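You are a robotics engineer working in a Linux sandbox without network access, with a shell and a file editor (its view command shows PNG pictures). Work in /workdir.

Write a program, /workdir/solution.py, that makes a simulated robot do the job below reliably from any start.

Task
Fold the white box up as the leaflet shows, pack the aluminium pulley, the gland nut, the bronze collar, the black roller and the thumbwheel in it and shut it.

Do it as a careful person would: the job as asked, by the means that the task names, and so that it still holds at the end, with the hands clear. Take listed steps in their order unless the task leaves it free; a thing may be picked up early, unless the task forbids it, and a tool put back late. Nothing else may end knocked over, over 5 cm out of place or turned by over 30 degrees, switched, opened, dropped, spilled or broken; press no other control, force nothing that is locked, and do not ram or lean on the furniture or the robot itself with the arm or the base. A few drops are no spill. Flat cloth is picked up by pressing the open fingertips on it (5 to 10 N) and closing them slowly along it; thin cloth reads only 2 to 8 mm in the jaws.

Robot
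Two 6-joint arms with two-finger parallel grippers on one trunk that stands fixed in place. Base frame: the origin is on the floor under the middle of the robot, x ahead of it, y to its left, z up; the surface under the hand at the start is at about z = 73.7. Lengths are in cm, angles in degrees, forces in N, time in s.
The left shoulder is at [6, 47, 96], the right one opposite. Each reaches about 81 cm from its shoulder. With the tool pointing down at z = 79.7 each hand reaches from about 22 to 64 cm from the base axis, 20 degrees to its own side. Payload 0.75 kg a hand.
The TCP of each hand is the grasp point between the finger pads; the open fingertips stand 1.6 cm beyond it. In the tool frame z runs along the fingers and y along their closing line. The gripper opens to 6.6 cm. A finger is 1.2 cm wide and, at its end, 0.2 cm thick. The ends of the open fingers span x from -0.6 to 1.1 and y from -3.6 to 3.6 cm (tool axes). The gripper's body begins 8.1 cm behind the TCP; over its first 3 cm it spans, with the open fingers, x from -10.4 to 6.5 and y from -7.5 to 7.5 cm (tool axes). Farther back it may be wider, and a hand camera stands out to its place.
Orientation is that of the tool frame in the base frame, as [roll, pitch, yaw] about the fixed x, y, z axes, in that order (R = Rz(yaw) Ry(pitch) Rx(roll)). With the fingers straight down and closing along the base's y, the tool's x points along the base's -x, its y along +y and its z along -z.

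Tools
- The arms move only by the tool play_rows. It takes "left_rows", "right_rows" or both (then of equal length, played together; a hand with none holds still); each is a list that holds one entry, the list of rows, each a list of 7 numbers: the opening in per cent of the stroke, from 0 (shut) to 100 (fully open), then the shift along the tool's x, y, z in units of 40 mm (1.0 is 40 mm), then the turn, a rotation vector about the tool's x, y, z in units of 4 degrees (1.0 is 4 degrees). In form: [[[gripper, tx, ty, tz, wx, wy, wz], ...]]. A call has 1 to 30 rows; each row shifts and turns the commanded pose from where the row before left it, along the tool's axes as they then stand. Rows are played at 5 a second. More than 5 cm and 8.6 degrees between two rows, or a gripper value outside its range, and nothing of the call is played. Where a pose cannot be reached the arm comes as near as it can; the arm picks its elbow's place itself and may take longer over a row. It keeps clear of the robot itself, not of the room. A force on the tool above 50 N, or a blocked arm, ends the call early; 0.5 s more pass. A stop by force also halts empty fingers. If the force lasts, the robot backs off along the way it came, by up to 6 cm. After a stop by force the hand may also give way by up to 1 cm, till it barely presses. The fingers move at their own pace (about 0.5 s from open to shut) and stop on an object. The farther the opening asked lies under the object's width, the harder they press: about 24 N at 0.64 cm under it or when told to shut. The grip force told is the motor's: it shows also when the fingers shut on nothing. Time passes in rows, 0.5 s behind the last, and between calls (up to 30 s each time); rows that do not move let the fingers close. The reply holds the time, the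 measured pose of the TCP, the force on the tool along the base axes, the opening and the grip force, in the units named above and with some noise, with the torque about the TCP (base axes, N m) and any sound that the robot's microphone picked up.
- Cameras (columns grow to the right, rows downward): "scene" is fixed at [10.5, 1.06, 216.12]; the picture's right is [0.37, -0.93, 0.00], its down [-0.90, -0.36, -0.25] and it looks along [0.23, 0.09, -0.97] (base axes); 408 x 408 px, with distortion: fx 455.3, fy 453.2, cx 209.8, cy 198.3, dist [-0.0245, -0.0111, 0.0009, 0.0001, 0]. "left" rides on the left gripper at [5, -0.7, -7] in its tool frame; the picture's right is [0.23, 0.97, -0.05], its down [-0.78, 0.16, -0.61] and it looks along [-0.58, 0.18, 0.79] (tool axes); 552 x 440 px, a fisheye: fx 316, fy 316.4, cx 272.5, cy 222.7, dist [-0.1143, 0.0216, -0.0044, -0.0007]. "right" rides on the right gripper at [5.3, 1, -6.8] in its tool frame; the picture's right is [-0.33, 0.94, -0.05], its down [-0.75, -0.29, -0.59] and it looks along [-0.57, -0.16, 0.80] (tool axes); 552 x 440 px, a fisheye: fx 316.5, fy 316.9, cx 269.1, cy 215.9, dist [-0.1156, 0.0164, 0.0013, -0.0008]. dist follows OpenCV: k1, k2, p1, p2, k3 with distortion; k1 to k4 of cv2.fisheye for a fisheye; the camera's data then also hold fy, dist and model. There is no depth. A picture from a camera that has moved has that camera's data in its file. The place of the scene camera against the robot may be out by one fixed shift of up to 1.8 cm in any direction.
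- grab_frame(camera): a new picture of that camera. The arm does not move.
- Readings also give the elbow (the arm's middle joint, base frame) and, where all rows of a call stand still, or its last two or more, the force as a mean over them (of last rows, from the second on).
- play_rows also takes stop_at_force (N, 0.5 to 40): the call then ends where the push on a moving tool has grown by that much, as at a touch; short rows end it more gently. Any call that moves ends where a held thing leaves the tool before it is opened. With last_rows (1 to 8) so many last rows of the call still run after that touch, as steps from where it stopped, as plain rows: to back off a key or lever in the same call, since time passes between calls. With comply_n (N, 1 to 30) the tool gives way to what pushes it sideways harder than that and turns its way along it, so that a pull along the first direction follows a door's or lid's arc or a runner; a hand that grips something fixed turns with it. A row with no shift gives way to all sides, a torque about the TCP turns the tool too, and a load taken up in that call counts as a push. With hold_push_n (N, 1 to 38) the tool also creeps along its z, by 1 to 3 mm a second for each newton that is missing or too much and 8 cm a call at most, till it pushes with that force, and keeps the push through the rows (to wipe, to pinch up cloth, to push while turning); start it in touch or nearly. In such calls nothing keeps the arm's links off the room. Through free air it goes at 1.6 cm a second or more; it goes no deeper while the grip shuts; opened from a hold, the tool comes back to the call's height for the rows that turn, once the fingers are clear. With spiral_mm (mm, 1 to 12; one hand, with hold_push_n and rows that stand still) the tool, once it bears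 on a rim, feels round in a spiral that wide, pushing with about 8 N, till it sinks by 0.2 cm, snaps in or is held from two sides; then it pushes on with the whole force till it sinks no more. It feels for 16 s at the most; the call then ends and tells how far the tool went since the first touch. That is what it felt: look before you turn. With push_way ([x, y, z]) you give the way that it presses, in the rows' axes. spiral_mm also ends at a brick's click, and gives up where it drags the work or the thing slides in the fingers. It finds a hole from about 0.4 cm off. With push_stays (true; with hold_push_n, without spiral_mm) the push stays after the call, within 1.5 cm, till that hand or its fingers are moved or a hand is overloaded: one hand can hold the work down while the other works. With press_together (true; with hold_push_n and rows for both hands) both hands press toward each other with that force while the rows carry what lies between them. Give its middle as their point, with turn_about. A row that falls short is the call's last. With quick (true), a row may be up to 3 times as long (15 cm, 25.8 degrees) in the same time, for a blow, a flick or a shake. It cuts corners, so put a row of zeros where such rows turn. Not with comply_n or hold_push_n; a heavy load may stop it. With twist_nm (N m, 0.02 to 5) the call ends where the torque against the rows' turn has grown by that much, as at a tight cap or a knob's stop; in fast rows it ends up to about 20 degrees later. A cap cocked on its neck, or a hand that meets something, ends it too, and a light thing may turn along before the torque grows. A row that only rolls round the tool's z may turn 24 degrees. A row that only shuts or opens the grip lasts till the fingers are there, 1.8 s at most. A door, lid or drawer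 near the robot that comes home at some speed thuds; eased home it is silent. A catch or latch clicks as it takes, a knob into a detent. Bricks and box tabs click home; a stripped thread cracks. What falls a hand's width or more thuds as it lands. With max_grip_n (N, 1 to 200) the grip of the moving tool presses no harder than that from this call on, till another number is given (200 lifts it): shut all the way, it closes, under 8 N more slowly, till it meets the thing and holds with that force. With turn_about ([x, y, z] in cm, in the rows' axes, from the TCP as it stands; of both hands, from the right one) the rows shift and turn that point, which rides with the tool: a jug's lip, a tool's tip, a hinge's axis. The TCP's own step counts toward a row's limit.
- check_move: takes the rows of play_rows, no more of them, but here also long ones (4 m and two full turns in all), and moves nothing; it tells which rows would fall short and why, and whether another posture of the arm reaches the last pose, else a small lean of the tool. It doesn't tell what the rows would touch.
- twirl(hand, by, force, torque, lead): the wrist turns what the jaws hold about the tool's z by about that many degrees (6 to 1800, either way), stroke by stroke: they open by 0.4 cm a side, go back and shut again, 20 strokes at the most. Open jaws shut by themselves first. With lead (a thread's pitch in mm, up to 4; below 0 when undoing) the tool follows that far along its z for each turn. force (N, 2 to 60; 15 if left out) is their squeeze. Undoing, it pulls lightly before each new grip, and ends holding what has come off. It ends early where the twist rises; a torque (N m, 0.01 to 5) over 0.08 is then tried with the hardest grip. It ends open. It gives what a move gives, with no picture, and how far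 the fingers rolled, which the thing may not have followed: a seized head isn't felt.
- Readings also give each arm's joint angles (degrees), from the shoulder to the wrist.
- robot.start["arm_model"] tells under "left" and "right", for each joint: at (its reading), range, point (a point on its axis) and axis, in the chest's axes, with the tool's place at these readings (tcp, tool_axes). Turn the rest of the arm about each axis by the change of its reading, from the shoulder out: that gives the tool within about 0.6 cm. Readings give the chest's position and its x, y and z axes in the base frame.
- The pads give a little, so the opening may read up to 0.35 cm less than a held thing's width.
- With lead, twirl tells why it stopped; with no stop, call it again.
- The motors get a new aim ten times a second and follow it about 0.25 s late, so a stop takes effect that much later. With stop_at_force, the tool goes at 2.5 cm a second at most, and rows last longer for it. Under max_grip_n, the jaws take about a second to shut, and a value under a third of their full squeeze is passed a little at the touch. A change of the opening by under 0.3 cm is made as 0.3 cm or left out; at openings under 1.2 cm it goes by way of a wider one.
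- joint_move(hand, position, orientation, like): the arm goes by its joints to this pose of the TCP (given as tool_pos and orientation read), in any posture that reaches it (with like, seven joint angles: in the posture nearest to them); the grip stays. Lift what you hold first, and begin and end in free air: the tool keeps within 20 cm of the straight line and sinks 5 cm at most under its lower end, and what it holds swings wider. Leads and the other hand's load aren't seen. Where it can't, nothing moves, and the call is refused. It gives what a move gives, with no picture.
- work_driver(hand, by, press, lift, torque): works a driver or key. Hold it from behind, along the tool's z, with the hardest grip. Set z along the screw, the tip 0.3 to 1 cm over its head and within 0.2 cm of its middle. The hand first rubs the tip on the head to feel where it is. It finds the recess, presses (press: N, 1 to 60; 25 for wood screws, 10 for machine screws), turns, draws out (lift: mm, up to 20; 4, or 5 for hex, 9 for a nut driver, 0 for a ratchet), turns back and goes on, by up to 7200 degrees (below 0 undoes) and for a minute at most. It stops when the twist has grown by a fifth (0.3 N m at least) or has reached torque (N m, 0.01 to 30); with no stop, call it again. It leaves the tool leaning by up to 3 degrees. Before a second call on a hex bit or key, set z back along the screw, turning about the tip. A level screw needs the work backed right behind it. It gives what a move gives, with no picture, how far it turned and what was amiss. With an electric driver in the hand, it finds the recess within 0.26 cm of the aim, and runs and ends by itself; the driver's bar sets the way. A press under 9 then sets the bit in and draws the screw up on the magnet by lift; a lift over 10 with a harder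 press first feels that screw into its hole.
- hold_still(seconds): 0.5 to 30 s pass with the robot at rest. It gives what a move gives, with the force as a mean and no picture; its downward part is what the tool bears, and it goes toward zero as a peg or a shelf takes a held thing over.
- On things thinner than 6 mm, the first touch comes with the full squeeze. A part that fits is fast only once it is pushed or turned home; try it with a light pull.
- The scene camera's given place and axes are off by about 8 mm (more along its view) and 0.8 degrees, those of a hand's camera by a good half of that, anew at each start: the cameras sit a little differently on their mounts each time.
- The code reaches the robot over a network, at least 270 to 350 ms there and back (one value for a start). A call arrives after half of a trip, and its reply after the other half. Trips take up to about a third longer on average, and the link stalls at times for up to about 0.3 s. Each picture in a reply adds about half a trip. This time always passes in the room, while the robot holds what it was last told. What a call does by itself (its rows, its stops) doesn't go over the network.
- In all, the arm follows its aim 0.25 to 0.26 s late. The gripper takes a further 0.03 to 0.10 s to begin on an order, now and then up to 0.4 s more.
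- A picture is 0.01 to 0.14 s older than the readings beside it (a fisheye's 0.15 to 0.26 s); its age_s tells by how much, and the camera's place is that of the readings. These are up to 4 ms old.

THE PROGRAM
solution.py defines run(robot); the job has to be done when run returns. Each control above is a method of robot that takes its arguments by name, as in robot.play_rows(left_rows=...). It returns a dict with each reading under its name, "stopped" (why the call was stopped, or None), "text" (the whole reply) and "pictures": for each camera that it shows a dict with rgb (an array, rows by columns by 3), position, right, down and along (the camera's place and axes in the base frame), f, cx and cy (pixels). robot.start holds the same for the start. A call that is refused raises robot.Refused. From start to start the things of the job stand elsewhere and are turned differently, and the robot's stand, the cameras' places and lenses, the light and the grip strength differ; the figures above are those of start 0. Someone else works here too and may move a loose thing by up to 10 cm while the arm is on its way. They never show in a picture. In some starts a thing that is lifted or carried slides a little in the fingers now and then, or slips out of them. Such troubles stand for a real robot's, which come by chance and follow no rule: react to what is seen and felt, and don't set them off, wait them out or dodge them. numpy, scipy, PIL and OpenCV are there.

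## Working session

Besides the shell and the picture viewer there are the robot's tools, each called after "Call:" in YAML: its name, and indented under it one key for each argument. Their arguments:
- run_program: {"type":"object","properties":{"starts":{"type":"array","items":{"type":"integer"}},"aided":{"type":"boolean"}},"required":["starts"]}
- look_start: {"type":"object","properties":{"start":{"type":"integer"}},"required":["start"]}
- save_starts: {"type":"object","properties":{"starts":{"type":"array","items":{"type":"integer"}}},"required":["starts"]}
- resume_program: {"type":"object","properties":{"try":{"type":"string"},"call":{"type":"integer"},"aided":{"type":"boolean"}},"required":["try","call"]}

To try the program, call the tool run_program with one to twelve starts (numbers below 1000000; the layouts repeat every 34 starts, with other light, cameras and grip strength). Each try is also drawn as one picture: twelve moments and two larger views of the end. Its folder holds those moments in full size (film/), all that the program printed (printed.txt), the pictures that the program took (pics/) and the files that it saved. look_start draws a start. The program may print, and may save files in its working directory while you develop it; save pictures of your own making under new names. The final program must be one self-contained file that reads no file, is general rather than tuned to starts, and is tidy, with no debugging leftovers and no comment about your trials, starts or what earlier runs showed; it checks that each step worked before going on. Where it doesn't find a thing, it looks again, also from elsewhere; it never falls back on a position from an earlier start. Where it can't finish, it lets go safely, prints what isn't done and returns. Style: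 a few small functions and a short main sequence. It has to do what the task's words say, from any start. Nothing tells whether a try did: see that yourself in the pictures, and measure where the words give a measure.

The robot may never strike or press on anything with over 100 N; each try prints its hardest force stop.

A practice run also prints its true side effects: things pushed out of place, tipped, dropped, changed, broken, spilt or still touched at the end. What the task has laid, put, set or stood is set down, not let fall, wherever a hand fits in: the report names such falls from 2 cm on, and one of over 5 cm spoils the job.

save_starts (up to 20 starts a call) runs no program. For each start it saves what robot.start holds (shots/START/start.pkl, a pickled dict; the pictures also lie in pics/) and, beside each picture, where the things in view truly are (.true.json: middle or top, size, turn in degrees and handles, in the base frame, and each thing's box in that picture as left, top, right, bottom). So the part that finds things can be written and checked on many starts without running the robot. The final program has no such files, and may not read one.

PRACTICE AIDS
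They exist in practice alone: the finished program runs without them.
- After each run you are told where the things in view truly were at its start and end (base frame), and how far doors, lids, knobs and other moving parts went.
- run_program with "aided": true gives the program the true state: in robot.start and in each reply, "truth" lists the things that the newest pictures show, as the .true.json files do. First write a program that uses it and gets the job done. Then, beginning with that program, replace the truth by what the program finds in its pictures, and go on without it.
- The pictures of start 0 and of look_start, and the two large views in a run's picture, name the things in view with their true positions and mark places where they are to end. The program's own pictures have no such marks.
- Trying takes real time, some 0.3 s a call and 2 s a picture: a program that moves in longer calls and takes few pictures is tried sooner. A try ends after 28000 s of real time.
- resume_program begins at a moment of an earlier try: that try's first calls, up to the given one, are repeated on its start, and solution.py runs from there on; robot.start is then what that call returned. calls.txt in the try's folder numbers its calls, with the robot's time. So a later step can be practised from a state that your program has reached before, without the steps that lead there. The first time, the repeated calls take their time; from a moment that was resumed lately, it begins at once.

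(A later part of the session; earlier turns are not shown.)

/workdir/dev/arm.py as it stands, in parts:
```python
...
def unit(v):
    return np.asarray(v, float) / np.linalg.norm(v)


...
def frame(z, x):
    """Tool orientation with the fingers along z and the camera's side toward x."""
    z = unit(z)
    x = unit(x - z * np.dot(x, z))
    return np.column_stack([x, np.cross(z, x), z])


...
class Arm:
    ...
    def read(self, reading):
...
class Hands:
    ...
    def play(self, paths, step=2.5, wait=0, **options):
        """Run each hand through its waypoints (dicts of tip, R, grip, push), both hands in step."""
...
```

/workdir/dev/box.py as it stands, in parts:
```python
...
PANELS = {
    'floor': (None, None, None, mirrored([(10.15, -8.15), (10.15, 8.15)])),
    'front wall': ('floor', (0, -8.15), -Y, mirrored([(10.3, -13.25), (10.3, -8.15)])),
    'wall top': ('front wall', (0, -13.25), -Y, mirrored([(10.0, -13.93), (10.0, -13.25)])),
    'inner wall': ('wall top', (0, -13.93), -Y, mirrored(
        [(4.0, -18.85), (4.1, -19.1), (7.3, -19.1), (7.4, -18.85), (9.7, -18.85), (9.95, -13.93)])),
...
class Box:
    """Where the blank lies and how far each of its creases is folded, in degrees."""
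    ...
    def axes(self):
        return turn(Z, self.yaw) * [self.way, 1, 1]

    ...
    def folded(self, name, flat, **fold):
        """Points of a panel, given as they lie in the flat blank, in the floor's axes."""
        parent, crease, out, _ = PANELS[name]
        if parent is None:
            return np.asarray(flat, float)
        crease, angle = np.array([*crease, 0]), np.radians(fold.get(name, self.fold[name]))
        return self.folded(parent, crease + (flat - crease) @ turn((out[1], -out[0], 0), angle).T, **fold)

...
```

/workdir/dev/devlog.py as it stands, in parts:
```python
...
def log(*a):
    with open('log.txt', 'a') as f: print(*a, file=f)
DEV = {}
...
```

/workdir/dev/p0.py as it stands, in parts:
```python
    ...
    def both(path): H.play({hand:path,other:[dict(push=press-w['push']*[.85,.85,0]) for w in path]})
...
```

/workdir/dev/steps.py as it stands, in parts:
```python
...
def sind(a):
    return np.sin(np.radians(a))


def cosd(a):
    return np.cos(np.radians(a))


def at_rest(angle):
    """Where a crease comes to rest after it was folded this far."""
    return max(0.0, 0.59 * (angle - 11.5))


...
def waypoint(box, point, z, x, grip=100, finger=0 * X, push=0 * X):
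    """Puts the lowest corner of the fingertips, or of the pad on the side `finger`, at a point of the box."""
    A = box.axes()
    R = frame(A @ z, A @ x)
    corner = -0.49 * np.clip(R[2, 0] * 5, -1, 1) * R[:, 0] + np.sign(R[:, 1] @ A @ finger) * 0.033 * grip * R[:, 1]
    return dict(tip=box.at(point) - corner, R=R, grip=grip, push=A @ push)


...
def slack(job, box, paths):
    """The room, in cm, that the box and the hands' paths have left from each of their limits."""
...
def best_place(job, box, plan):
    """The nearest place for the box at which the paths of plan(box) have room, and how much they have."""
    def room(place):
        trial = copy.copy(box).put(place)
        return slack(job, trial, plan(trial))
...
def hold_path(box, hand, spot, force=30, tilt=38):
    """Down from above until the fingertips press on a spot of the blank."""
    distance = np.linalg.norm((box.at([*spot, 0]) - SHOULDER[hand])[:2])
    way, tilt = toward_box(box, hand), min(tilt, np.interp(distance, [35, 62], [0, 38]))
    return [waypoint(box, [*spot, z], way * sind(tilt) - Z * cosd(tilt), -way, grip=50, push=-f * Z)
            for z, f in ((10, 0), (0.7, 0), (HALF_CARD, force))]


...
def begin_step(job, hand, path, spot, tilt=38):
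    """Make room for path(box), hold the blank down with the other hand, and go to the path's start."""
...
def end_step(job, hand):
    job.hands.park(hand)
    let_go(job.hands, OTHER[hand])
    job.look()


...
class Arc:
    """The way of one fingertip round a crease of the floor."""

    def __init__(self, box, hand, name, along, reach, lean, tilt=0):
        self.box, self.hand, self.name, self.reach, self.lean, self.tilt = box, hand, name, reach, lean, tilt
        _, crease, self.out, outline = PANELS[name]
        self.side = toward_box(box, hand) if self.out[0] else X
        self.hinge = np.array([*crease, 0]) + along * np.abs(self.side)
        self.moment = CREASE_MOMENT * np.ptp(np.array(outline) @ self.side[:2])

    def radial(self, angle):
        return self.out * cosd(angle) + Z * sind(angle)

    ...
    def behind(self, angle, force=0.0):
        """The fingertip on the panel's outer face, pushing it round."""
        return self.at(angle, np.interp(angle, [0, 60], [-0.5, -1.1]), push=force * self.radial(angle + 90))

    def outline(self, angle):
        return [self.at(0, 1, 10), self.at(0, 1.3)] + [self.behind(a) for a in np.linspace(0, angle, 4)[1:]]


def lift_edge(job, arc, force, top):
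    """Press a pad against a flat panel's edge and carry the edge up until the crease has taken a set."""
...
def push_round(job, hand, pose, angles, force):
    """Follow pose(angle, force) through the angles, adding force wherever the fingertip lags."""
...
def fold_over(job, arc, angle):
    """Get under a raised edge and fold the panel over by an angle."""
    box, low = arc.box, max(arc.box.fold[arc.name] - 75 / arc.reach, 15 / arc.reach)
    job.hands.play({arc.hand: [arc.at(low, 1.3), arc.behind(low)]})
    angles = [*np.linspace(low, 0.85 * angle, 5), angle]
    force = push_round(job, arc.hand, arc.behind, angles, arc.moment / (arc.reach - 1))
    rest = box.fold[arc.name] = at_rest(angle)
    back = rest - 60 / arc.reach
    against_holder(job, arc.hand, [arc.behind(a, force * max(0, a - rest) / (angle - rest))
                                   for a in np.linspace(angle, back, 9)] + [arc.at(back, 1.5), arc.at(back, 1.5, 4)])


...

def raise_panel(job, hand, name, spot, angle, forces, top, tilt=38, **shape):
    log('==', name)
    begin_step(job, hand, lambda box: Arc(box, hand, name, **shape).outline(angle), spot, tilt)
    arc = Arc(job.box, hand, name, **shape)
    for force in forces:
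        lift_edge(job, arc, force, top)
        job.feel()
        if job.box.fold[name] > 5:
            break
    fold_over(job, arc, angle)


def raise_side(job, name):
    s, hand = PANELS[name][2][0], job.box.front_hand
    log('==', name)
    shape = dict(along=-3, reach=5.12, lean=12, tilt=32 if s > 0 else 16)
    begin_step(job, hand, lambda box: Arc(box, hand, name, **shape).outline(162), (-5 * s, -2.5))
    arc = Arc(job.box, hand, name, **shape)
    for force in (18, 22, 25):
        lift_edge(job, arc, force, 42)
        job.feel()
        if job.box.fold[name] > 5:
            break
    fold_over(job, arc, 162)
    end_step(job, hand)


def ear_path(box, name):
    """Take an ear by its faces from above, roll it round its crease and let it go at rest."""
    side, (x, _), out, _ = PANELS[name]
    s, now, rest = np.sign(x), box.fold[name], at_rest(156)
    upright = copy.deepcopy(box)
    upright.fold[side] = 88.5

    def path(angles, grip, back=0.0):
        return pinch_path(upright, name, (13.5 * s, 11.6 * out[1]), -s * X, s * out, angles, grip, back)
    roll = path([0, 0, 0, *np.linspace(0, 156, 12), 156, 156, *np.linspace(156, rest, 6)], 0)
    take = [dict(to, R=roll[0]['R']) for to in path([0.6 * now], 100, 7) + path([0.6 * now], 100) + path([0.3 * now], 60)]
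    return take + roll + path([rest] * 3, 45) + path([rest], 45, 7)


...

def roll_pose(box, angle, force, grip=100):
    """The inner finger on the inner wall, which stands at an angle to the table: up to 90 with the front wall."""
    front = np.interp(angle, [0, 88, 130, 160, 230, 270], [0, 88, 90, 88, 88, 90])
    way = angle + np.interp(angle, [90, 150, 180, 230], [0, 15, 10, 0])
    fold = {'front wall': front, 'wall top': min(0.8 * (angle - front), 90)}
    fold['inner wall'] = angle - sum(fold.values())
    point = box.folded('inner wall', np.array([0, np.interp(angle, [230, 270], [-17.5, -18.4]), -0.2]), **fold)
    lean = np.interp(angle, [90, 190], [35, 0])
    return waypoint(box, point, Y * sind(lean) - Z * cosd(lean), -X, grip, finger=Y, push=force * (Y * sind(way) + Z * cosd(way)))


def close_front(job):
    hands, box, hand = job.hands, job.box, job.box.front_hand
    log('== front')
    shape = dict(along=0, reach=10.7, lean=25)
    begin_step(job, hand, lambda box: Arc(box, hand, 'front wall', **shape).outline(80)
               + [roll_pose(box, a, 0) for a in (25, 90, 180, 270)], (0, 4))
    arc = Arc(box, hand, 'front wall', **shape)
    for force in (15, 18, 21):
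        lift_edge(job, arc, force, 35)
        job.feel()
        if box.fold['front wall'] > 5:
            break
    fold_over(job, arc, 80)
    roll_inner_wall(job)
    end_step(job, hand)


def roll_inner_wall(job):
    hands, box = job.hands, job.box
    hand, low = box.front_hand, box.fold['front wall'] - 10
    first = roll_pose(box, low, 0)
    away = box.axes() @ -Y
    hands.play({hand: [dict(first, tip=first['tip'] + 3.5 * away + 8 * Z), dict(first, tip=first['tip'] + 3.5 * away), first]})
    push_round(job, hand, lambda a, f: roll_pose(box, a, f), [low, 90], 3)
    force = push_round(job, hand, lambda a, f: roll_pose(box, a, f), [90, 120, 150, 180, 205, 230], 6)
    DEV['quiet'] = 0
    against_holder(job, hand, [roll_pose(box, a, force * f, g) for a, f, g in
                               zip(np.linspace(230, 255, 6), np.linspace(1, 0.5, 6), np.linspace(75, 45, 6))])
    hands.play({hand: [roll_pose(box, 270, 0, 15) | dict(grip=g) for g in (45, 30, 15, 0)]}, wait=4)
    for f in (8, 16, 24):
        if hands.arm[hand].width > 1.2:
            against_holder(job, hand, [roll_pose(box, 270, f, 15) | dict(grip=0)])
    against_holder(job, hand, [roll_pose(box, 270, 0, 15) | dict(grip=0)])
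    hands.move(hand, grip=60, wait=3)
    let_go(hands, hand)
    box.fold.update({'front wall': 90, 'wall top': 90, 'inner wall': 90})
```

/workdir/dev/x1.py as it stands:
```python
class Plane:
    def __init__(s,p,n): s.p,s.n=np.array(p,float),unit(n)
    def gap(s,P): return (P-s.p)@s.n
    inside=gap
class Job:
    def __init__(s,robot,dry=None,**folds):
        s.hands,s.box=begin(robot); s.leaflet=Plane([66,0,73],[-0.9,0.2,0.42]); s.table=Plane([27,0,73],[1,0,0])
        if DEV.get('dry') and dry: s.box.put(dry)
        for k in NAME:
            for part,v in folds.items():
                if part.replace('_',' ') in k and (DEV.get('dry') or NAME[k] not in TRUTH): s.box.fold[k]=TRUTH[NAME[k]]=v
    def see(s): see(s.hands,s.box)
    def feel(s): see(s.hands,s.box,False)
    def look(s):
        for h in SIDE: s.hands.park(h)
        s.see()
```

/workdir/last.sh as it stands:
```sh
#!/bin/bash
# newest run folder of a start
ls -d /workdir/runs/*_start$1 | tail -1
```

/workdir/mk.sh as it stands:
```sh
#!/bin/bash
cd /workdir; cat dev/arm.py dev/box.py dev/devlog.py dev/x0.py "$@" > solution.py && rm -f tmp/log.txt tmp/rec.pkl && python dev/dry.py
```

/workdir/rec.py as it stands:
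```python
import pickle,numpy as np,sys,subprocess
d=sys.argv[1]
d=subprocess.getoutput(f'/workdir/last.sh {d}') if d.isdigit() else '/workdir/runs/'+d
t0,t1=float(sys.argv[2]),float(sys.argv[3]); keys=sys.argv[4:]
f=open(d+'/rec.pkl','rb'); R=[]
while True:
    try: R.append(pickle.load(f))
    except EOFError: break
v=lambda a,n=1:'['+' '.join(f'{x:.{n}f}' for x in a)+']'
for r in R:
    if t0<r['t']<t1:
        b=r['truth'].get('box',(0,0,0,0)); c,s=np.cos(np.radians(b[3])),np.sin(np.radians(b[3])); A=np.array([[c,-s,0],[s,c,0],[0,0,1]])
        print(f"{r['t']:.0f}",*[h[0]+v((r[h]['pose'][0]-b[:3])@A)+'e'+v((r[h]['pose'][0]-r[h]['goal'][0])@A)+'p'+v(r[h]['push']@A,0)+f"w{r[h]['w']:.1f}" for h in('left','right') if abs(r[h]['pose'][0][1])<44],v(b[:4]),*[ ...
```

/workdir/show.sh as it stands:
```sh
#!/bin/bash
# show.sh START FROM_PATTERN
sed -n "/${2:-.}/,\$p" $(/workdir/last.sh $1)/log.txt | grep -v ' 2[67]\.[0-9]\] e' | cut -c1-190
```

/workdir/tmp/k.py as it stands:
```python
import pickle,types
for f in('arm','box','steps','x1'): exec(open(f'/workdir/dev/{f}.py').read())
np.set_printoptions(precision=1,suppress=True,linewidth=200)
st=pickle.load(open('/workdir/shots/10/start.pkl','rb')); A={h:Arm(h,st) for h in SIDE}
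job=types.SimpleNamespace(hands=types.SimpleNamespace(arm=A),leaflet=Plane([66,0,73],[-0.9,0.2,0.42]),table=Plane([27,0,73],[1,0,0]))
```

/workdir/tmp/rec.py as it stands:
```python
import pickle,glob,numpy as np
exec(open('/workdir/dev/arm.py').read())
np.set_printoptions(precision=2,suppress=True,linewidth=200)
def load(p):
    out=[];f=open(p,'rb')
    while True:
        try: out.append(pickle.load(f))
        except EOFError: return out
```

```bash
cd /workdir
python - <<'E'
s=open('dev/steps.py').read()
s=s.replace("reach, lean, tilt=0):\n        self.box, self.hand, self.name, self.reach, self.lean, self.tilt = box, hand, name, reach, lean, tilt","reach, lean, tilt=0, depth=1.1):\n        self.box, self.hand, self.name = box, hand, name\n        self.reach, self.lean, self.tilt, self.depth = reach, lean, tilt, depth")
s=s.replace("[0, 60], [-0.5, -1.1]","[0, 50], [-0.3 - 0.2 * self.depth, -self.depth]")
s=s.replace("max(arc.box.fold[arc.name] - 75 / arc.reach, 15 / arc.reach)","15 / arc.reach")
s=s.replace("arc.moment / (arc.reach - 1))","arc.moment / (arc.reach - arc.depth))")
a=s.index('def raise_panel'); b=s.index('def raise_side'); s=s[:a]+s[b:]
a=s.index('def roll_pose'); b=s.index("    DEV['quiet'] = 0")
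s=s[:a]+'''def roll_pose(box, angle, force, grip=100):
    """The inner finger on the inner wall, which stands at an angle to the table."""
    front = np.interp(angle, [20, 122, 140, 170, 230, 270], [0, 88, 90, 88, 88, 90])
    way = angle + np.interp(angle, [60, 120, 150, 180, 230], [-10, -10, 10, 10, 0])
    fold = {'front wall': front, 'wall top': min(0.85 * (angle - front), 90)}
    fold['inner wall'] = angle - sum(fold.values())
    spot = np.interp(angle, [120, 170, 230, 270], [-16.7, -17.5, -17.5, -18.4])
    point, lean = box.folded('inner wall', np.array([0, spot, -0.2]), **fold), np.interp(angle, [110, 200], [35, 0])
    return waypoint(box, point, Y * sind(lean) - Z * cosd(lean), -X, grip, finger=Y, push=force * (Y * sind(way) + Z * cosd(way)))


def close_front(job):
    hands, box, hand = job.hands, job.box, job.box.front_hand
    log('== front')
    def arcs(box):
        return Arc(box, hand, 'wall top', 0, 5.6, 20), Arc(box, hand, 'front wall', 0, 10.4, 35, depth=2.8)
    begin_step(job, hand, lambda box: arcs(box)[0].outline(50) + arcs(box)[1].outline(90)
               + [roll_pose(box, a, 0) for a in (45, 120, 180, 270)], (0, 4))
    top, wall = arcs(box)
    for force in (22, 24, 26):
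        lift_edge(job, top, force, 50)
        job.feel()
        if box.fold['wall top'] > 5:
            break
    fold_over(job, wall, 90)
    roll_inner_wall(job)
    end_step(job, hand)


def roll_inner_wall(job):
    hands, box = job.hands, job.box
    hand, first = box.front_hand, roll_pose(box, 45, 0)
    away = box.axes() @ -Y
    hands.play({hand: [dict(first, tip=first['tip'] + 3.5 * away + 8 * Z), dict(first, tip=first['tip'] + 3.5 * away), first]})
    push_round(job, hand, lambda a, f: roll_pose(box, a, f), [45, 120], 4)
    force = push_round(job, hand, lambda a, f: roll_pose(box, a, f), [120, 150, 180, 205, 230], 6)
'''+s[b:]
s=s.replace("at_rest(156)","at_rest(158)").replace("np.linspace(0, 156, 12), 156, 156, *np.linspace(156, rest, 6)","np.linspace(0, 163, 12), 163, 163, 163, *np.linspace(163, rest, 6)")
open('dev/steps.py','w').write(s)
E
cat > dev/e17.py <<'E'
def main(robot):
    job=Job(robot,(45,-5.9,0.09),side=88,_ear=80); DEV['quiet']=1
    close_front(job)
E
./mk.sh dev/steps.py dev/x1.py dev/e17.py; grep place tmp/log.txt; grep -E ' 34[1-4]\.[0-9] s' runs/028_start10/calls.txt
```

```text
ok 25
   place [45.0 -5.9 5.2] room 2.8
152 342.8 s joint_move
153 343.0 s grab_frame
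```

Call:
resume_program:
  try: "028_start10"
  call: 152
  aided: true

```text
start 10: the program ran to its end; ended at 423 s after 37 calls; force stops 0; side effects: none; picture: runs/029_start10/film.png
truly, at the start (base frame, cm): white box middle [43.3, 2.2, 73.2], turned 0.0 degrees; aluminium pulley middle [31.8, 33.6, 74.0], turned -11.0 degrees; white box inside top [43.3, 2.4, 73.4], turned 0.0 degrees; gland nut middle [35.7, -20.8, 74.0], turned 179.0 degrees; bronze collar middle [32.6, 43.3, 74.1], turned -45.0 degrees; black roller middle [51.7, -25.6, 74.0], turned 5.0 degrees; thumbwheel middle [51.8, -33.1, 73.9], turned -58.0 degrees; white box left front ear middle [30.5, -8.5, 73.2], turned to -0.0 degrees (shut 90.0, open 0.0); white box wall top middle [43.2, -11.4, 73.2], turned to -0.0 degrees (shut 90.0, open 0.0); white box inner wall middle [43.2, -14.2, 73.2], turned to -0.0 degrees (shut 90.0, open 0.0); white box front wall middle [43.2, -8.5, 73.2], turned to -0.0 degrees (shut 90.0, open 0.0); white box left side middle [30.6, 2.3, 73.2], turned to 0.0 degrees (shut 90.0, open 0.0); white box left back ear middle [30.7, 13.0, 73.2], turned to 0.0 degrees (shut 90.0, open 0.0); white box left lid wing middle [31.8, 23.5, 73.2], turned to 0.0 degrees (shut 90.0, open 0.0); white box back wall middle [43.4, 12.9, 73.2], turned to -0.0 degrees (shut 90.0, open 0.0); white box lid middle [43.4, 23.1, 73.2], turned to 0.0 degrees (shut 90.0, open 0.0)
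truly, at the end (base frame, cm): white box middle [44.1, -4.1, 73.2], turned 4.0 degrees; aluminium pulley middle [31.1, 34.5, 74.0], turned -16.0 degrees; white box inside top [44.1, -4.0, 73.4], turned 4.0 degrees; gland nut middle [35.6, -26.8, 74.0], turned -163.0 degrees; bronze collar middle [32.6, 43.3, 74.1], turned -45.0 degrees; black roller middle [52.1, -26.6, 74.0], turned 1.0 degrees; thumbwheel middle [51.8, -33.1, 73.9], turned -58.0 degrees; white box lid flap middle [41.8, 26.5, 73.2], turned to 0.1 degrees (shut 90.0, open 0.0); white box left lid wing middle [30.9, 16.2, 73.2], turned to 0.1 degrees (shut 90.0, open 0.0); white box lid middle [42.6, 16.7, 73.2], turned to 0.0 degrees (shut 90.0, open 0.0); white box wall top middle [44.7, -11.9, 78.4], turned to 80.4 degrees (shut 90.0, open 0.0); white box front wall middle [44.8, -12.3, 75.8], turned to 89.5 degrees (shut 90.0, open 0.0)
truly, parts that move: white box left front ear turns from 90 (shut) to 0 (open) degrees: -0 at the start, -40.7 to 99.8 on the way, 89.6 at the end; white box wall top turns from 90 (shut) to 0 (open) degrees: -0 at the start, -0 to 98.4 on the way, 80.4 at the end; white box inner wall turns from 90 (shut) to 0 (open) degrees: -0 at the start, -0 to 104.3 on the way, 98.7 at the end; white box front wall turns from 90 (shut) to 0 (open) degrees: -0 at the start, -0.9 to 91 on the way, 89.5 at the end; white box left side turns from 90 (shut) to 0 (open) degrees: 0 at the start, 0 to 92.6 on the way, 90.6 at the end; white box left back ear turns from 90 (shut) to 0 (open) degrees: 0 at the start, -40.7 to 99.3 on the way, 79.4 at the end; white box left lid wing turns from 90 (shut) to 0 (open) degrees: 0 at the start, 0 to 0.1 on the way, 0.1 at the end; white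 box back wall turns from 90 (shut) to 0 (open) degrees: -0 at the start, -0.7 to 0.3 on the way, 0 at the end
```

```bash
cd /workdir && python rec.py 10 350 492 F T I Lfe Rfe; ./show.sh 10 | grep -iE 'click|sound|stop|Error|seen'
```

```text
351 l[0.1 3.6 0.5]e[0.1 0.0 0.1]p[0 0 -30]w3.3 [45.0 -5.9 73.2 5.3] F=0 T=0 I=0 Lfe=80 Rfe=80
354 l[0.1 3.6 0.5]e[0.1 0.0 0.1]p[0 0 -30]w3.3 r[-0.1 -16.9 11.5]e[-0.1 -0.2 0.4]p[0 0 0]w3.3 [45.0 -5.9 73.2 5.3] F=0 T=0 I=0 Lfe=80 Rfe=80
357 l[-0.1 2.0 0.6]e[-0.5 -0.6 0.1]p[-0 -18 -30]w3.3 r[-0.1 -15.7 1.1]e[-0.4 1.1 0.0]p[0 22 -4]w6.6 [44.5 -4.9 73.2 5.7] F=1 T=0 I=0 Lfe=80 Rfe=80
361 l[-0.2 1.1 0.5]e[-1.5 -1.4 0.1]p[0 0 -30]w3.3 r[1.5 -18.2 4.2]e[0.2 -0.0 0.1]p[0 0 0]w6.6 [43.5 -4.9 73.2 3.6] F=8 T=1 I=1 Lfe=80 Rfe=80
364 l[-0.1 1.0 0.5]e[-2.1 -1.9 0.1]p[0 -19 -30]w3.3 r[-1.8 -10.7 1.3]e[-2.6 4.7 0.3]p[-0 24 -4]w6.6 [42.9 -5.3 73.2 3.1] F=29 T=9 I=8 Lfe=80 Rfe=80
369 l[-0.2 1.0 0.5]e[-1.9 -1.6 0.1]p[0 0 -30]w3.3 r[0.1 -16.8 4.1]e[0.1 0.0 0.0]p[0 0 0]w6.6 [43.1 -5.0 73.2 3.1] F=16 T=1 I=1 Lfe=80 Rfe=80
372 l[-0.2 0.8 0.5]e[-2.6 -2.4 0.1]p[0 -21 -30]w3.3 r[-2.1 -9.9 1.4]e[-2.9 5.3 0.4]p[-0 26 -4]w6.6 [42.4 -5.6 73.2 2.8] F=36 T=6 I=5 Lfe=80 Rfe=80
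377 l[-0.1 0.8 0.5]e[-2.1 -1.7 0.0]p[0 0 -30]w3.3 r[-0.4 -17.2 4.2]e[0.1 -0.0 0.1]p[0 0 0]w6.6 [42.8 -4.9 73.2 3.1] F=19 T=1 I=1 Lfe=80 Rfe=80
379 l[-0.2 0.8 0.5]e[-2.1 -1.7 0.0]p[0 0 -30]w3.3 r[-0.3 -14.9 2.2]e[-0.2 0.0 0.0]p[0 0 0]w6.6 [42.9 -4.9 73.2 3.1] F=19 T=1 I=1 Lfe=80 Rfe=80
380 l[-0.2 0.8 0.5]e[-2.1 -1.7 0.0]p[0 -1 -30]w3.3 r[0.0 -13.5 5.3]e[0.1 0.2 0.3]p[-0 1 4]w6.6 [42.9 -4.9 73.2 3.0] F=27 T=2 I=2 Lfe=80 Rfe=80
382 l[-0.2 0.8 0.5]e[-2.1 -1.7 0.0]p[0 -1 -30]w3.3 r[0.1 -11.8 7.0]e[0.1 -0.1 0.1]p[-0 1 1]w6.6 [42.9 -4.9 73.2 2.8] F=38 T=5 I=4 Lfe=80 Rfe=80
383 l[-0.2 0.9 0.5]e[-1.9 -1.6 0.1]p[-0 -1 -30]w3.3 r[-0.0 -9.9 8.4]e[0.3 -0.3 0.0]p[0 2 1]w6.6 [43.1 -4.8 73.2 3.1] F=54 T=5 I=4 Lfe=84 Rfe=84
385 l[-0.2 0.8 0.5]e[-1.9 -1.5 0.1]p[-0 -3 -30]w3.3 r[-0.0 -7.1 9.5]e[0.1 0.2 0.2]p[0 3 1]w6.6 [43.1 -4.7 73.2 3.2] F=77 T=5 I=4 Lfe=84 Rfe=88
386 l[-0.2 0.8 0.5]e[-1.9 -1.5 0.1]p[-0 -2 -30]w3.3 r[-0.1 -5.4 9.7]e[0.0 0.1 0.2]p[0 3 0]w6.6 [43.1 -4.7 73.2 3.3] F=90 T=5 I=4 Lfe=84 Rfe=90
389 l[-0.2 0.9 0.5]e[-1.8 -1.5 0.1]p[0 0 -30]w3.3 r[-0.1 -14.5 13.7]e[0.1 -0.0 0.1]p[0 0 0]w6.6 [43.2 -4.7 73.2 3.3] F=43 T=1 I=1 Lfe=82 Rfe=90
392 l[-0.2 0.9 0.5]e[-1.8 -1.4 0.0]p[0 0 -30]w3.3 r[-0.2 -18.1 2.3]e[0.0 0.1 0.0]p[0 0 0]w6.6 [43.2 -4.7 73.2 3.4] F=44 T=1 I=1 Lfe=82 Rfe=90
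395 l[-0.2 0.8 0.5]e[-1.8 -1.4 0.0]p[-0 -3 -30]w3.3 r[0.0 -9.9 6.6]e[0.2 -0.1 0.1]p[0 4 -1]w6.5 [43.2 -4.6 73.2 3.3] F=91 T=13 I=11 Lfe=91 Rfe=91
397 l[-0.2 0.9 0.5]e[-1.7 -1.4 0.0]p[-0 -2 -30]w3.3 r[-0.1 -8.5 6.1]e[0.2 -0.5 -0.1]p[0 2 -6]w6.5 [43.3 -4.6 73.2 3.5] F=91 T=44 I=12 Lfe=98 Rfe=98
398 l[-0.2 0.8 0.5]e[-1.5 -1.2 0.0]p[0 1 -30]w3.3 r[-0.1 -8.1 5.1]e[0.2 -0.6 0.1]p[-0 -1 -6]w6.6 [43.5 -4.4 73.2 3.8] F=91 T=73 I=14 Lfe=98 Rfe=98
400 l[-0.2 0.8 0.5]e[-1.4 -1.1 0.1]p[0 2 -30]w3.3 r[-0.0 -8.2 4.0]e[0.3 -0.4 0.2]p[-0 -3 -5]w6.6 [43.6 -4.3 73.2 3.7] F=91 T=98 I=14 Lfe=93 Rfe=92
402 l[-0.2 0.8 0.5]e[-1.4 -1.1 0.1]p[0 4 -30]w3.3 r[0.2 -8.6 2.9]e[0.3 -0.1 0.4]p[-0 -4 -4]w6.6 [43.6 -4.3 73.2 3.8] F=90 T=98 I=36 Lfe=92 Rfe=92
404 l[-0.2 0.8 0.5]e[-1.3 -1.1 0.0]p[0 2 -30]w3.3 r[0.2 -7.5 1.7]e[0.3 0.3 0.5]p[-0 -3 -1]w3.0 [43.6 -4.3 73.2 3.8] F=90 T=98 I=58 Lfe=92 Rfe=92
407 l[-0.1 0.8 0.5]e[-1.3 -1.1 0.0]p[0 2 -30]w3.3 r[0.1 -7.3 1.6]e[0.2 0.4 0.9]p[0 0 0]w2.1 [43.6 -4.3 73.2 3.8] F=89 T=95 I=66 Lfe=90 Rfe=90
408 l[-0.2 0.9 0.5]e[-1.3 -1.1 0.0]p[0 6 -30]w3.3 r[0.0 -7.3 1.6]e[0.3 0.4 0.9]p[-0 -8 -0]w2.0 [43.7 -4.3 73.2 4.0] F=89 T=90 I=72 Lfe=90 Rfe=90
409 l[-0.1 0.9 0.5]e[-1.1 -1.0 0.1]p[0 13 -30]w3.3 r[0.2 -7.9 1.4]e[0.5 -0.1 0.8]p[-0 -16 -0]w0.9 [43.8 -4.2 73.2 4.0] F=90 T=76 I=104 Lfe=90 Rfe=90
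411 l[-0.2 0.9 0.5]e[-1.0 -0.9 0.1]p[0 0 -30]w3.3 r[0.1 -7.9 1.4]e[0.5 -0.2 0.8]p[0 0 0]w0.9 [44.0 -4.1 73.2 4.0] F=90 T=77 I=103 Lfe=90 Rfe=90
413 l[-0.2 0.9 0.5]e[-1.0 -0.9 0.1]p[0 0 -30]w3.3 r[0.0 -7.9 0.9]e[0.4 -0.1 0.2]p[0 0 0]w4.0 [44.0 -4.1 73.2 4.0] F=90 T=80 I=99 Lfe=90 Rfe=90
415 l[-0.1 0.8 0.6]e[-0.9 -0.9 0.1]p[0 0 -30]w3.3 r[0.2 -8.1 10.9]e[0.2 -0.2 0.1]p[0 0 0]w4.0 [44.0 -4.1 73.2 4.1] F=90 T=80 I=99 Lfe=90 Rfe=90
417 l[-0.1 0.8 0.5]e[-0.9 -0.9 0.1]p[0 0 -30]w3.3 [44.0 -4.1 73.2 4.1] F=90 T=80 I=99 Lfe=90 Rfe=90
420 l[-0.2 0.6 10.9]e[0.1 -0.3 0.4]p[0 0 0]w3.3 [44.1 -4.1 73.2 4.3] F=90 T=80 I=99 Lfe=90 Rfe=90
422 [44.1 -4.1 73.2 4.3] F=90 T=80 I=99 Lfe=90 Rfe=90
  seen Lfe=80 box=(45.0, -5.9, 73.2, 5.3, 0) Ls=88 Rs=88 Rfe=80 Lbe=80 Rbe=80
  seen I=99 Lfe=90 T=80 F=90 box=(44.1, -4.1, 73.2, 4.3, 0) Ls=91 Rs=90 Rfe=90 Lbe=79 Rbe=79
```

```bash
cd /workdir
grep -E '^(40[7-9]|41[0-3])' runs/029_start10/log.txt; tail -3 runs/029_start10/calls.txt; python - <<'E'
import pickle
s=pickle.load(open('/workdir/shots/10/start.pkl','rb')); print(s.keys()); print(s['text'][:1500])
E
```

```text
407 r[0.2 -7.3 1.5] e[0.22 0.45 0.90] F[-10 -7 10] w2.1 I=66 Lfe=90 T=95 F=89 Ls=91 Rfe=90 
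408 I=72 T=90 box=(43.7,-4.3,73.2,4.0,0) 
409 l[0.1 0.9 0.5] e[-1.05 -1.03 0.05] F[-5 -9 24] w3.3 r[0.5 -7.8 1.4] e[0.48 -0.04 0.79] F[-12 6 9] w0.9 I=104 T=76 F=90 box=(43.8,-4.2,73.2,4.0,0) 
411 l[0.1 0.9 0.5] e[-0.89 -0.95 0.06] F[1 -2 24] w3.3 r[0.5 -7.9 1.4] e[0.51 -0.12 0.76] F[-4 -5 11] w0.9 I=103 T=77 box=(44.0,-4.1,73.2,4.0,0) 
413 r[0.2 -7.9 0.9] e[0.38 -0.08 0.23] F[-5 -5 4] w4.0 I=99 T=80 
187 420.3 s play_rows
188 422.5 s joint_move
189 422.8 s grab_frame
dict_keys(['stopped', 'text', 'time_s', 'left_tool_pos', 'left_orientation', 'left_ft_force', 'left_wrist_torque', 'left_width', 'left_grip_force', 'left_joint angles', 'left_elbow', 'right_tool_pos', 'right_orientation', 'right_ft_force', 'right_wrist_torque', 'right_width', 'right_grip_force', 'right_joint angles', 'right_elbow', 'chest position', 'chest axes', 'pictures', 'arm_model'])
time_s: 0.0
left_tool_pos: [32.64, 13.73, 105.02]
left_orientation: [179.0, -0.8, 179.8]
left_ft_force: [-0.2, -0.6, 1.0]
left_wrist_torque: [0.04, 0.05, 0.0]
left_width: 6.6
left_grip_force: 0.2
left_joint angles: [51.3, 14.1, 0.0, 73.2, 0.1, 94.0, 51.1]
left_elbow: [14.2, 36.79, 123.61]
right_tool_pos: [33.06, -12.08, 99.53]
right_orientation: [-178.9, -0.9, -179.7]
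right_ft_force: [-0.3, -0.5, -0.2]
right_wrist_torque: [0.02, 0.0, 0.0]
right_width: 6.6
right_grip_force: 0.0
right_joint angles: [52.2, 17.9, 0.0, 78.3, 0.1, 85.3, 51.8]
right_elbow: [15.1, -35.29, 122.7]
chest position: [0.0, 0.02, 96.0]
chest axes: [[1.0, -0.0004, 0.0], [0.0004, 1.0, 0.0], [0.0, 0.0, 1.0]]
```

```bash
cd /workdir && ls runs/002_start1/pics runs/004_start0/pics | head -40; ls tmp/*.png pics | head
```

```text
runs/002_start1/pics:
000_left.json
000_left.png
000_right.json
000_right.png
000_scene.json
000_scene.png

runs/004_start0/pics:
000_left.json
000_left.png
000_right.json
000_right.png
000_scene.json
000_scene.png
009_scene.json
009_scene.png
012_right.json
012_right.png
016_right.json
016_right.png
017_scene.json
017_scene.png
tmp/a.png
tmp/m0.png
tmp/m1.png
tmp/m2.png
tmp/m3.png

pics:
```

```bash
cd /workdir && python - <<'E'
from PIL import Image
a=Image.open('runs/004_start0/pics/012_right.png'); b=Image.open('runs/004_start0/pics/016_right.png')
c=Image.new('RGB',(1104,440)); c.paste(a,(0,0)); c.paste(b,(552,0)); c.save('tmp/a.png')
E
```

```text
(no output)
```

View /workdir/tmp/a.png

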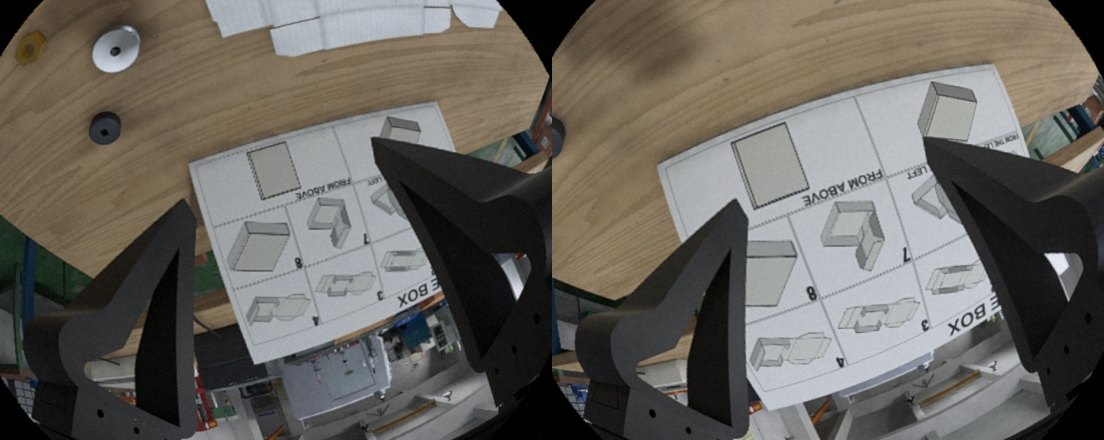

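```bash
cd /workdir && cat > dev/lid.py <<'E'


def on_panel(box, name, point, z, x, grip, **fold):
    """A waypoint given in the flat blank's axes that rides on a panel."""
    p, z, x = box.at(box.folded(name, np.array(point) + np.array([0 * X, z, x]), **fold))
    return dict(tip=p, R=frame(z - p, x - p), grip=grip, push=0 * Z)


def raise_lid(job):
    hand = job.box.lid_hand
    log('== lid')
    def arc(box):
        return Arc(box, hand, 'back wall', 0, 24.65, 25, depth=3)
    begin_step(job, hand, lambda box: arc(box).outline(100), (0, -2.5), tilt=20)
    for force in (11, 14, 17):
        lift_edge(job, arc(job.box), force, 30)
        job.feel()
        if job.box.fold['back wall'] + job.box.fold['lid'] > 2:
            break
    fold_over(job, arc(job.box), 100)
    end_step(job, hand)


def wing_path(box, name, camera):
    """Take a wing by its faces and roll it round its crease."""
    out, rest = PANELS[name][2], at_rest(130)
    z = -Y * cosd(35) - out * sind(35)

    def at(angle, grip, back=0.0):
        return on_panel(box, name, 12.5 * out + 24.6 * Y - back * z, z, camera * out, grip, **{name: angle})
    roll = [at(a, 0) for a in (0, 0, 0, *np.linspace(0, 135, 10), 135, 135, 135, *np.linspace(135, rest, 5))]
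    return [at(0, 70, 7), at(0, 70)] + roll + [at(rest, 45)] * 3 + [at(rest, 45, 7)]


def flap_path(box):
    """Take the flap by its faces and roll it round its crease, dipping the lid to give the wrist room."""
    now, rest = box.fold['back wall'], at_rest(125)

    def at(angle, grip, back=0.0):
        fold = {'flap': angle, 'back wall': np.interp(angle, [rest, 130], [now, 15])}
        return on_panel(box, 'flap', (30.6 + back) * Y, -Y, -X, grip, **fold)
    roll = [at(a, 0) for a in (0, 0, 0, *np.linspace(0, 130, 12), 130, 130, 130, *np.linspace(130, rest, 7))]
    return [at(0, 70, 7), at(0, 70)] + roll + [at(rest, 45)] * 3 + [at(rest, 45, 7)]


def flatten_path(box, name, camera, width):
    """Slide the open jaws over a half-folded edge of the lid and squeeze it nearly flat."""
    _, crease, out, _ = PANELS[name]
    z = unit(-out - Y)
    end = np.array([*crease, 0]) - 4.6 * out - 0.8 * np.abs(out[0]) * Y

    def at(back, opening, behind):
        return on_panel(box, 'lid', end + back * out + (opening / 2 - behind) * Z, z, camera, opening / 0.066)
    return [at(11, 4, 1), at(8, 4, 1), at(3, 4, 1), at(0.8, 3.4, 0.5), at(0, 2, 0.2)] + [at(0, width, 0.15)] * 6 + [
        at(0, 3, 0.3), at(1.5, 6.4, 1), at(9, 6.4, 1)]


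def lid_step(job, path):
    hand = job.box.lid_hand
    begin_step(job, hand, path, (0, -3), tilt=20)
    p = path(job.box)
    for i in range(0, len(p), 4):
        job.hands.play({hand: p[i:i + 4]}, step=1.5)
    end_step(job, hand)
E
sed -i "s/for f in('arm','box','steps','x1')/for f in('arm','box','steps','lid','x1')/" tmp/k.py
cat > tmp/t.py <<'E'
exec(open('/workdir/tmp/k.py').read())
box=Box([44,-4,73.2],np.radians(4)); box.fold.update({'near side':90,'far side':90,'back wall':47})
def chk(n,f):
    plan=lambda b:{'left':f(b),'right':hold_path(b,'right',(0,-3),tilt=20)[1:]}
    s=slack(job,box,plan(box))[17:]; p,r=best_place(job,box,plan)
    print(n,s[:9],s[-1].round(1),p*[1,1,57.3],r.round(1))
chk('lid',lambda b:Arc(b,'left','back wall',0,24.65,25,depth=3).outline(100))
for n in ('far wing','near wing'):
    for c in (1,-1):
        chk((n,c),lambda b:wing_path(b,n,c)); chk((n,c,'flat'),lambda b:flatten_path(b,n,c*PANELS[n][2],1.3))
chk('flap',flap_path); chk('flap flat',lambda b:flatten_path(b,'flap',-X,1.3))
E
python tmp/t.py
```

```text
lid [ 0.8 30.7  5.6  5.3 31.1  6.3 30.3 23.2 16.6] 4.1 [43.1 -3.   5.3] 2.2
('far wing', 1) [-6.6 33.1 -2.2 -1.7 29.8  1.4 -6.4  9.  20.2] 11.2 [33.7  8.7 20.1] 1.6
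('far wing', 1, 'flat') [-11.4  37.   -2.9  -1.7  28.8   1.2   1.7   2.9  29.1] 10.8 [ 37.6 -25.6  29.9] 2.1
('far wing', -1) [-7.  32.9 -2.2 -1.7 29.8  1.5 23.4  5.  20.2] 9.8 [41.1 -1.6 12.1] 2.2
('far wing', -1, 'flat') [-11.8  37.   -3.1  -1.7  28.8   1.2  37.9  -0.5  29.8] 10.8 [41.  -3.2 21.7] 2.2
('near wing', 1) [ 12.2  25.4   9.6   5.3   7.    3.2 -11.6  30.6   2.7] 11.2 [41.6 -8.8 27.4] -2.0
('near wing', 1, 'flat') [29.1 22.7 11.3  8.8  7.6  7.1  4.3 31.5 -0.7] 10.8 [48.  -4.7 -1.3] 2.2
('near wing', -1) [11.7 25.   9.4  5.3  7.3  3.4 32.2 27.9  1.7] 9.8 [44. -4.  4.] 1.7
('near wing', -1, 'flat') [29.  22.5 11.1  8.9  7.8  7.2 34.3 31.5 -2.2] 10.8 [ 49.1 -16.6 -10. ] 1.8
flap [-0.1 30.4  1.   3.5 28.5  1.4 29.4 18.6 16.9] 1.2 [42.5 -2.3  5.8] 1.2
flap flat [18.5 35.8 10.7 15.9 27.   8.5 38.8 24.3 16.8] 11.5 [44. -4.  4.] 4.5
```

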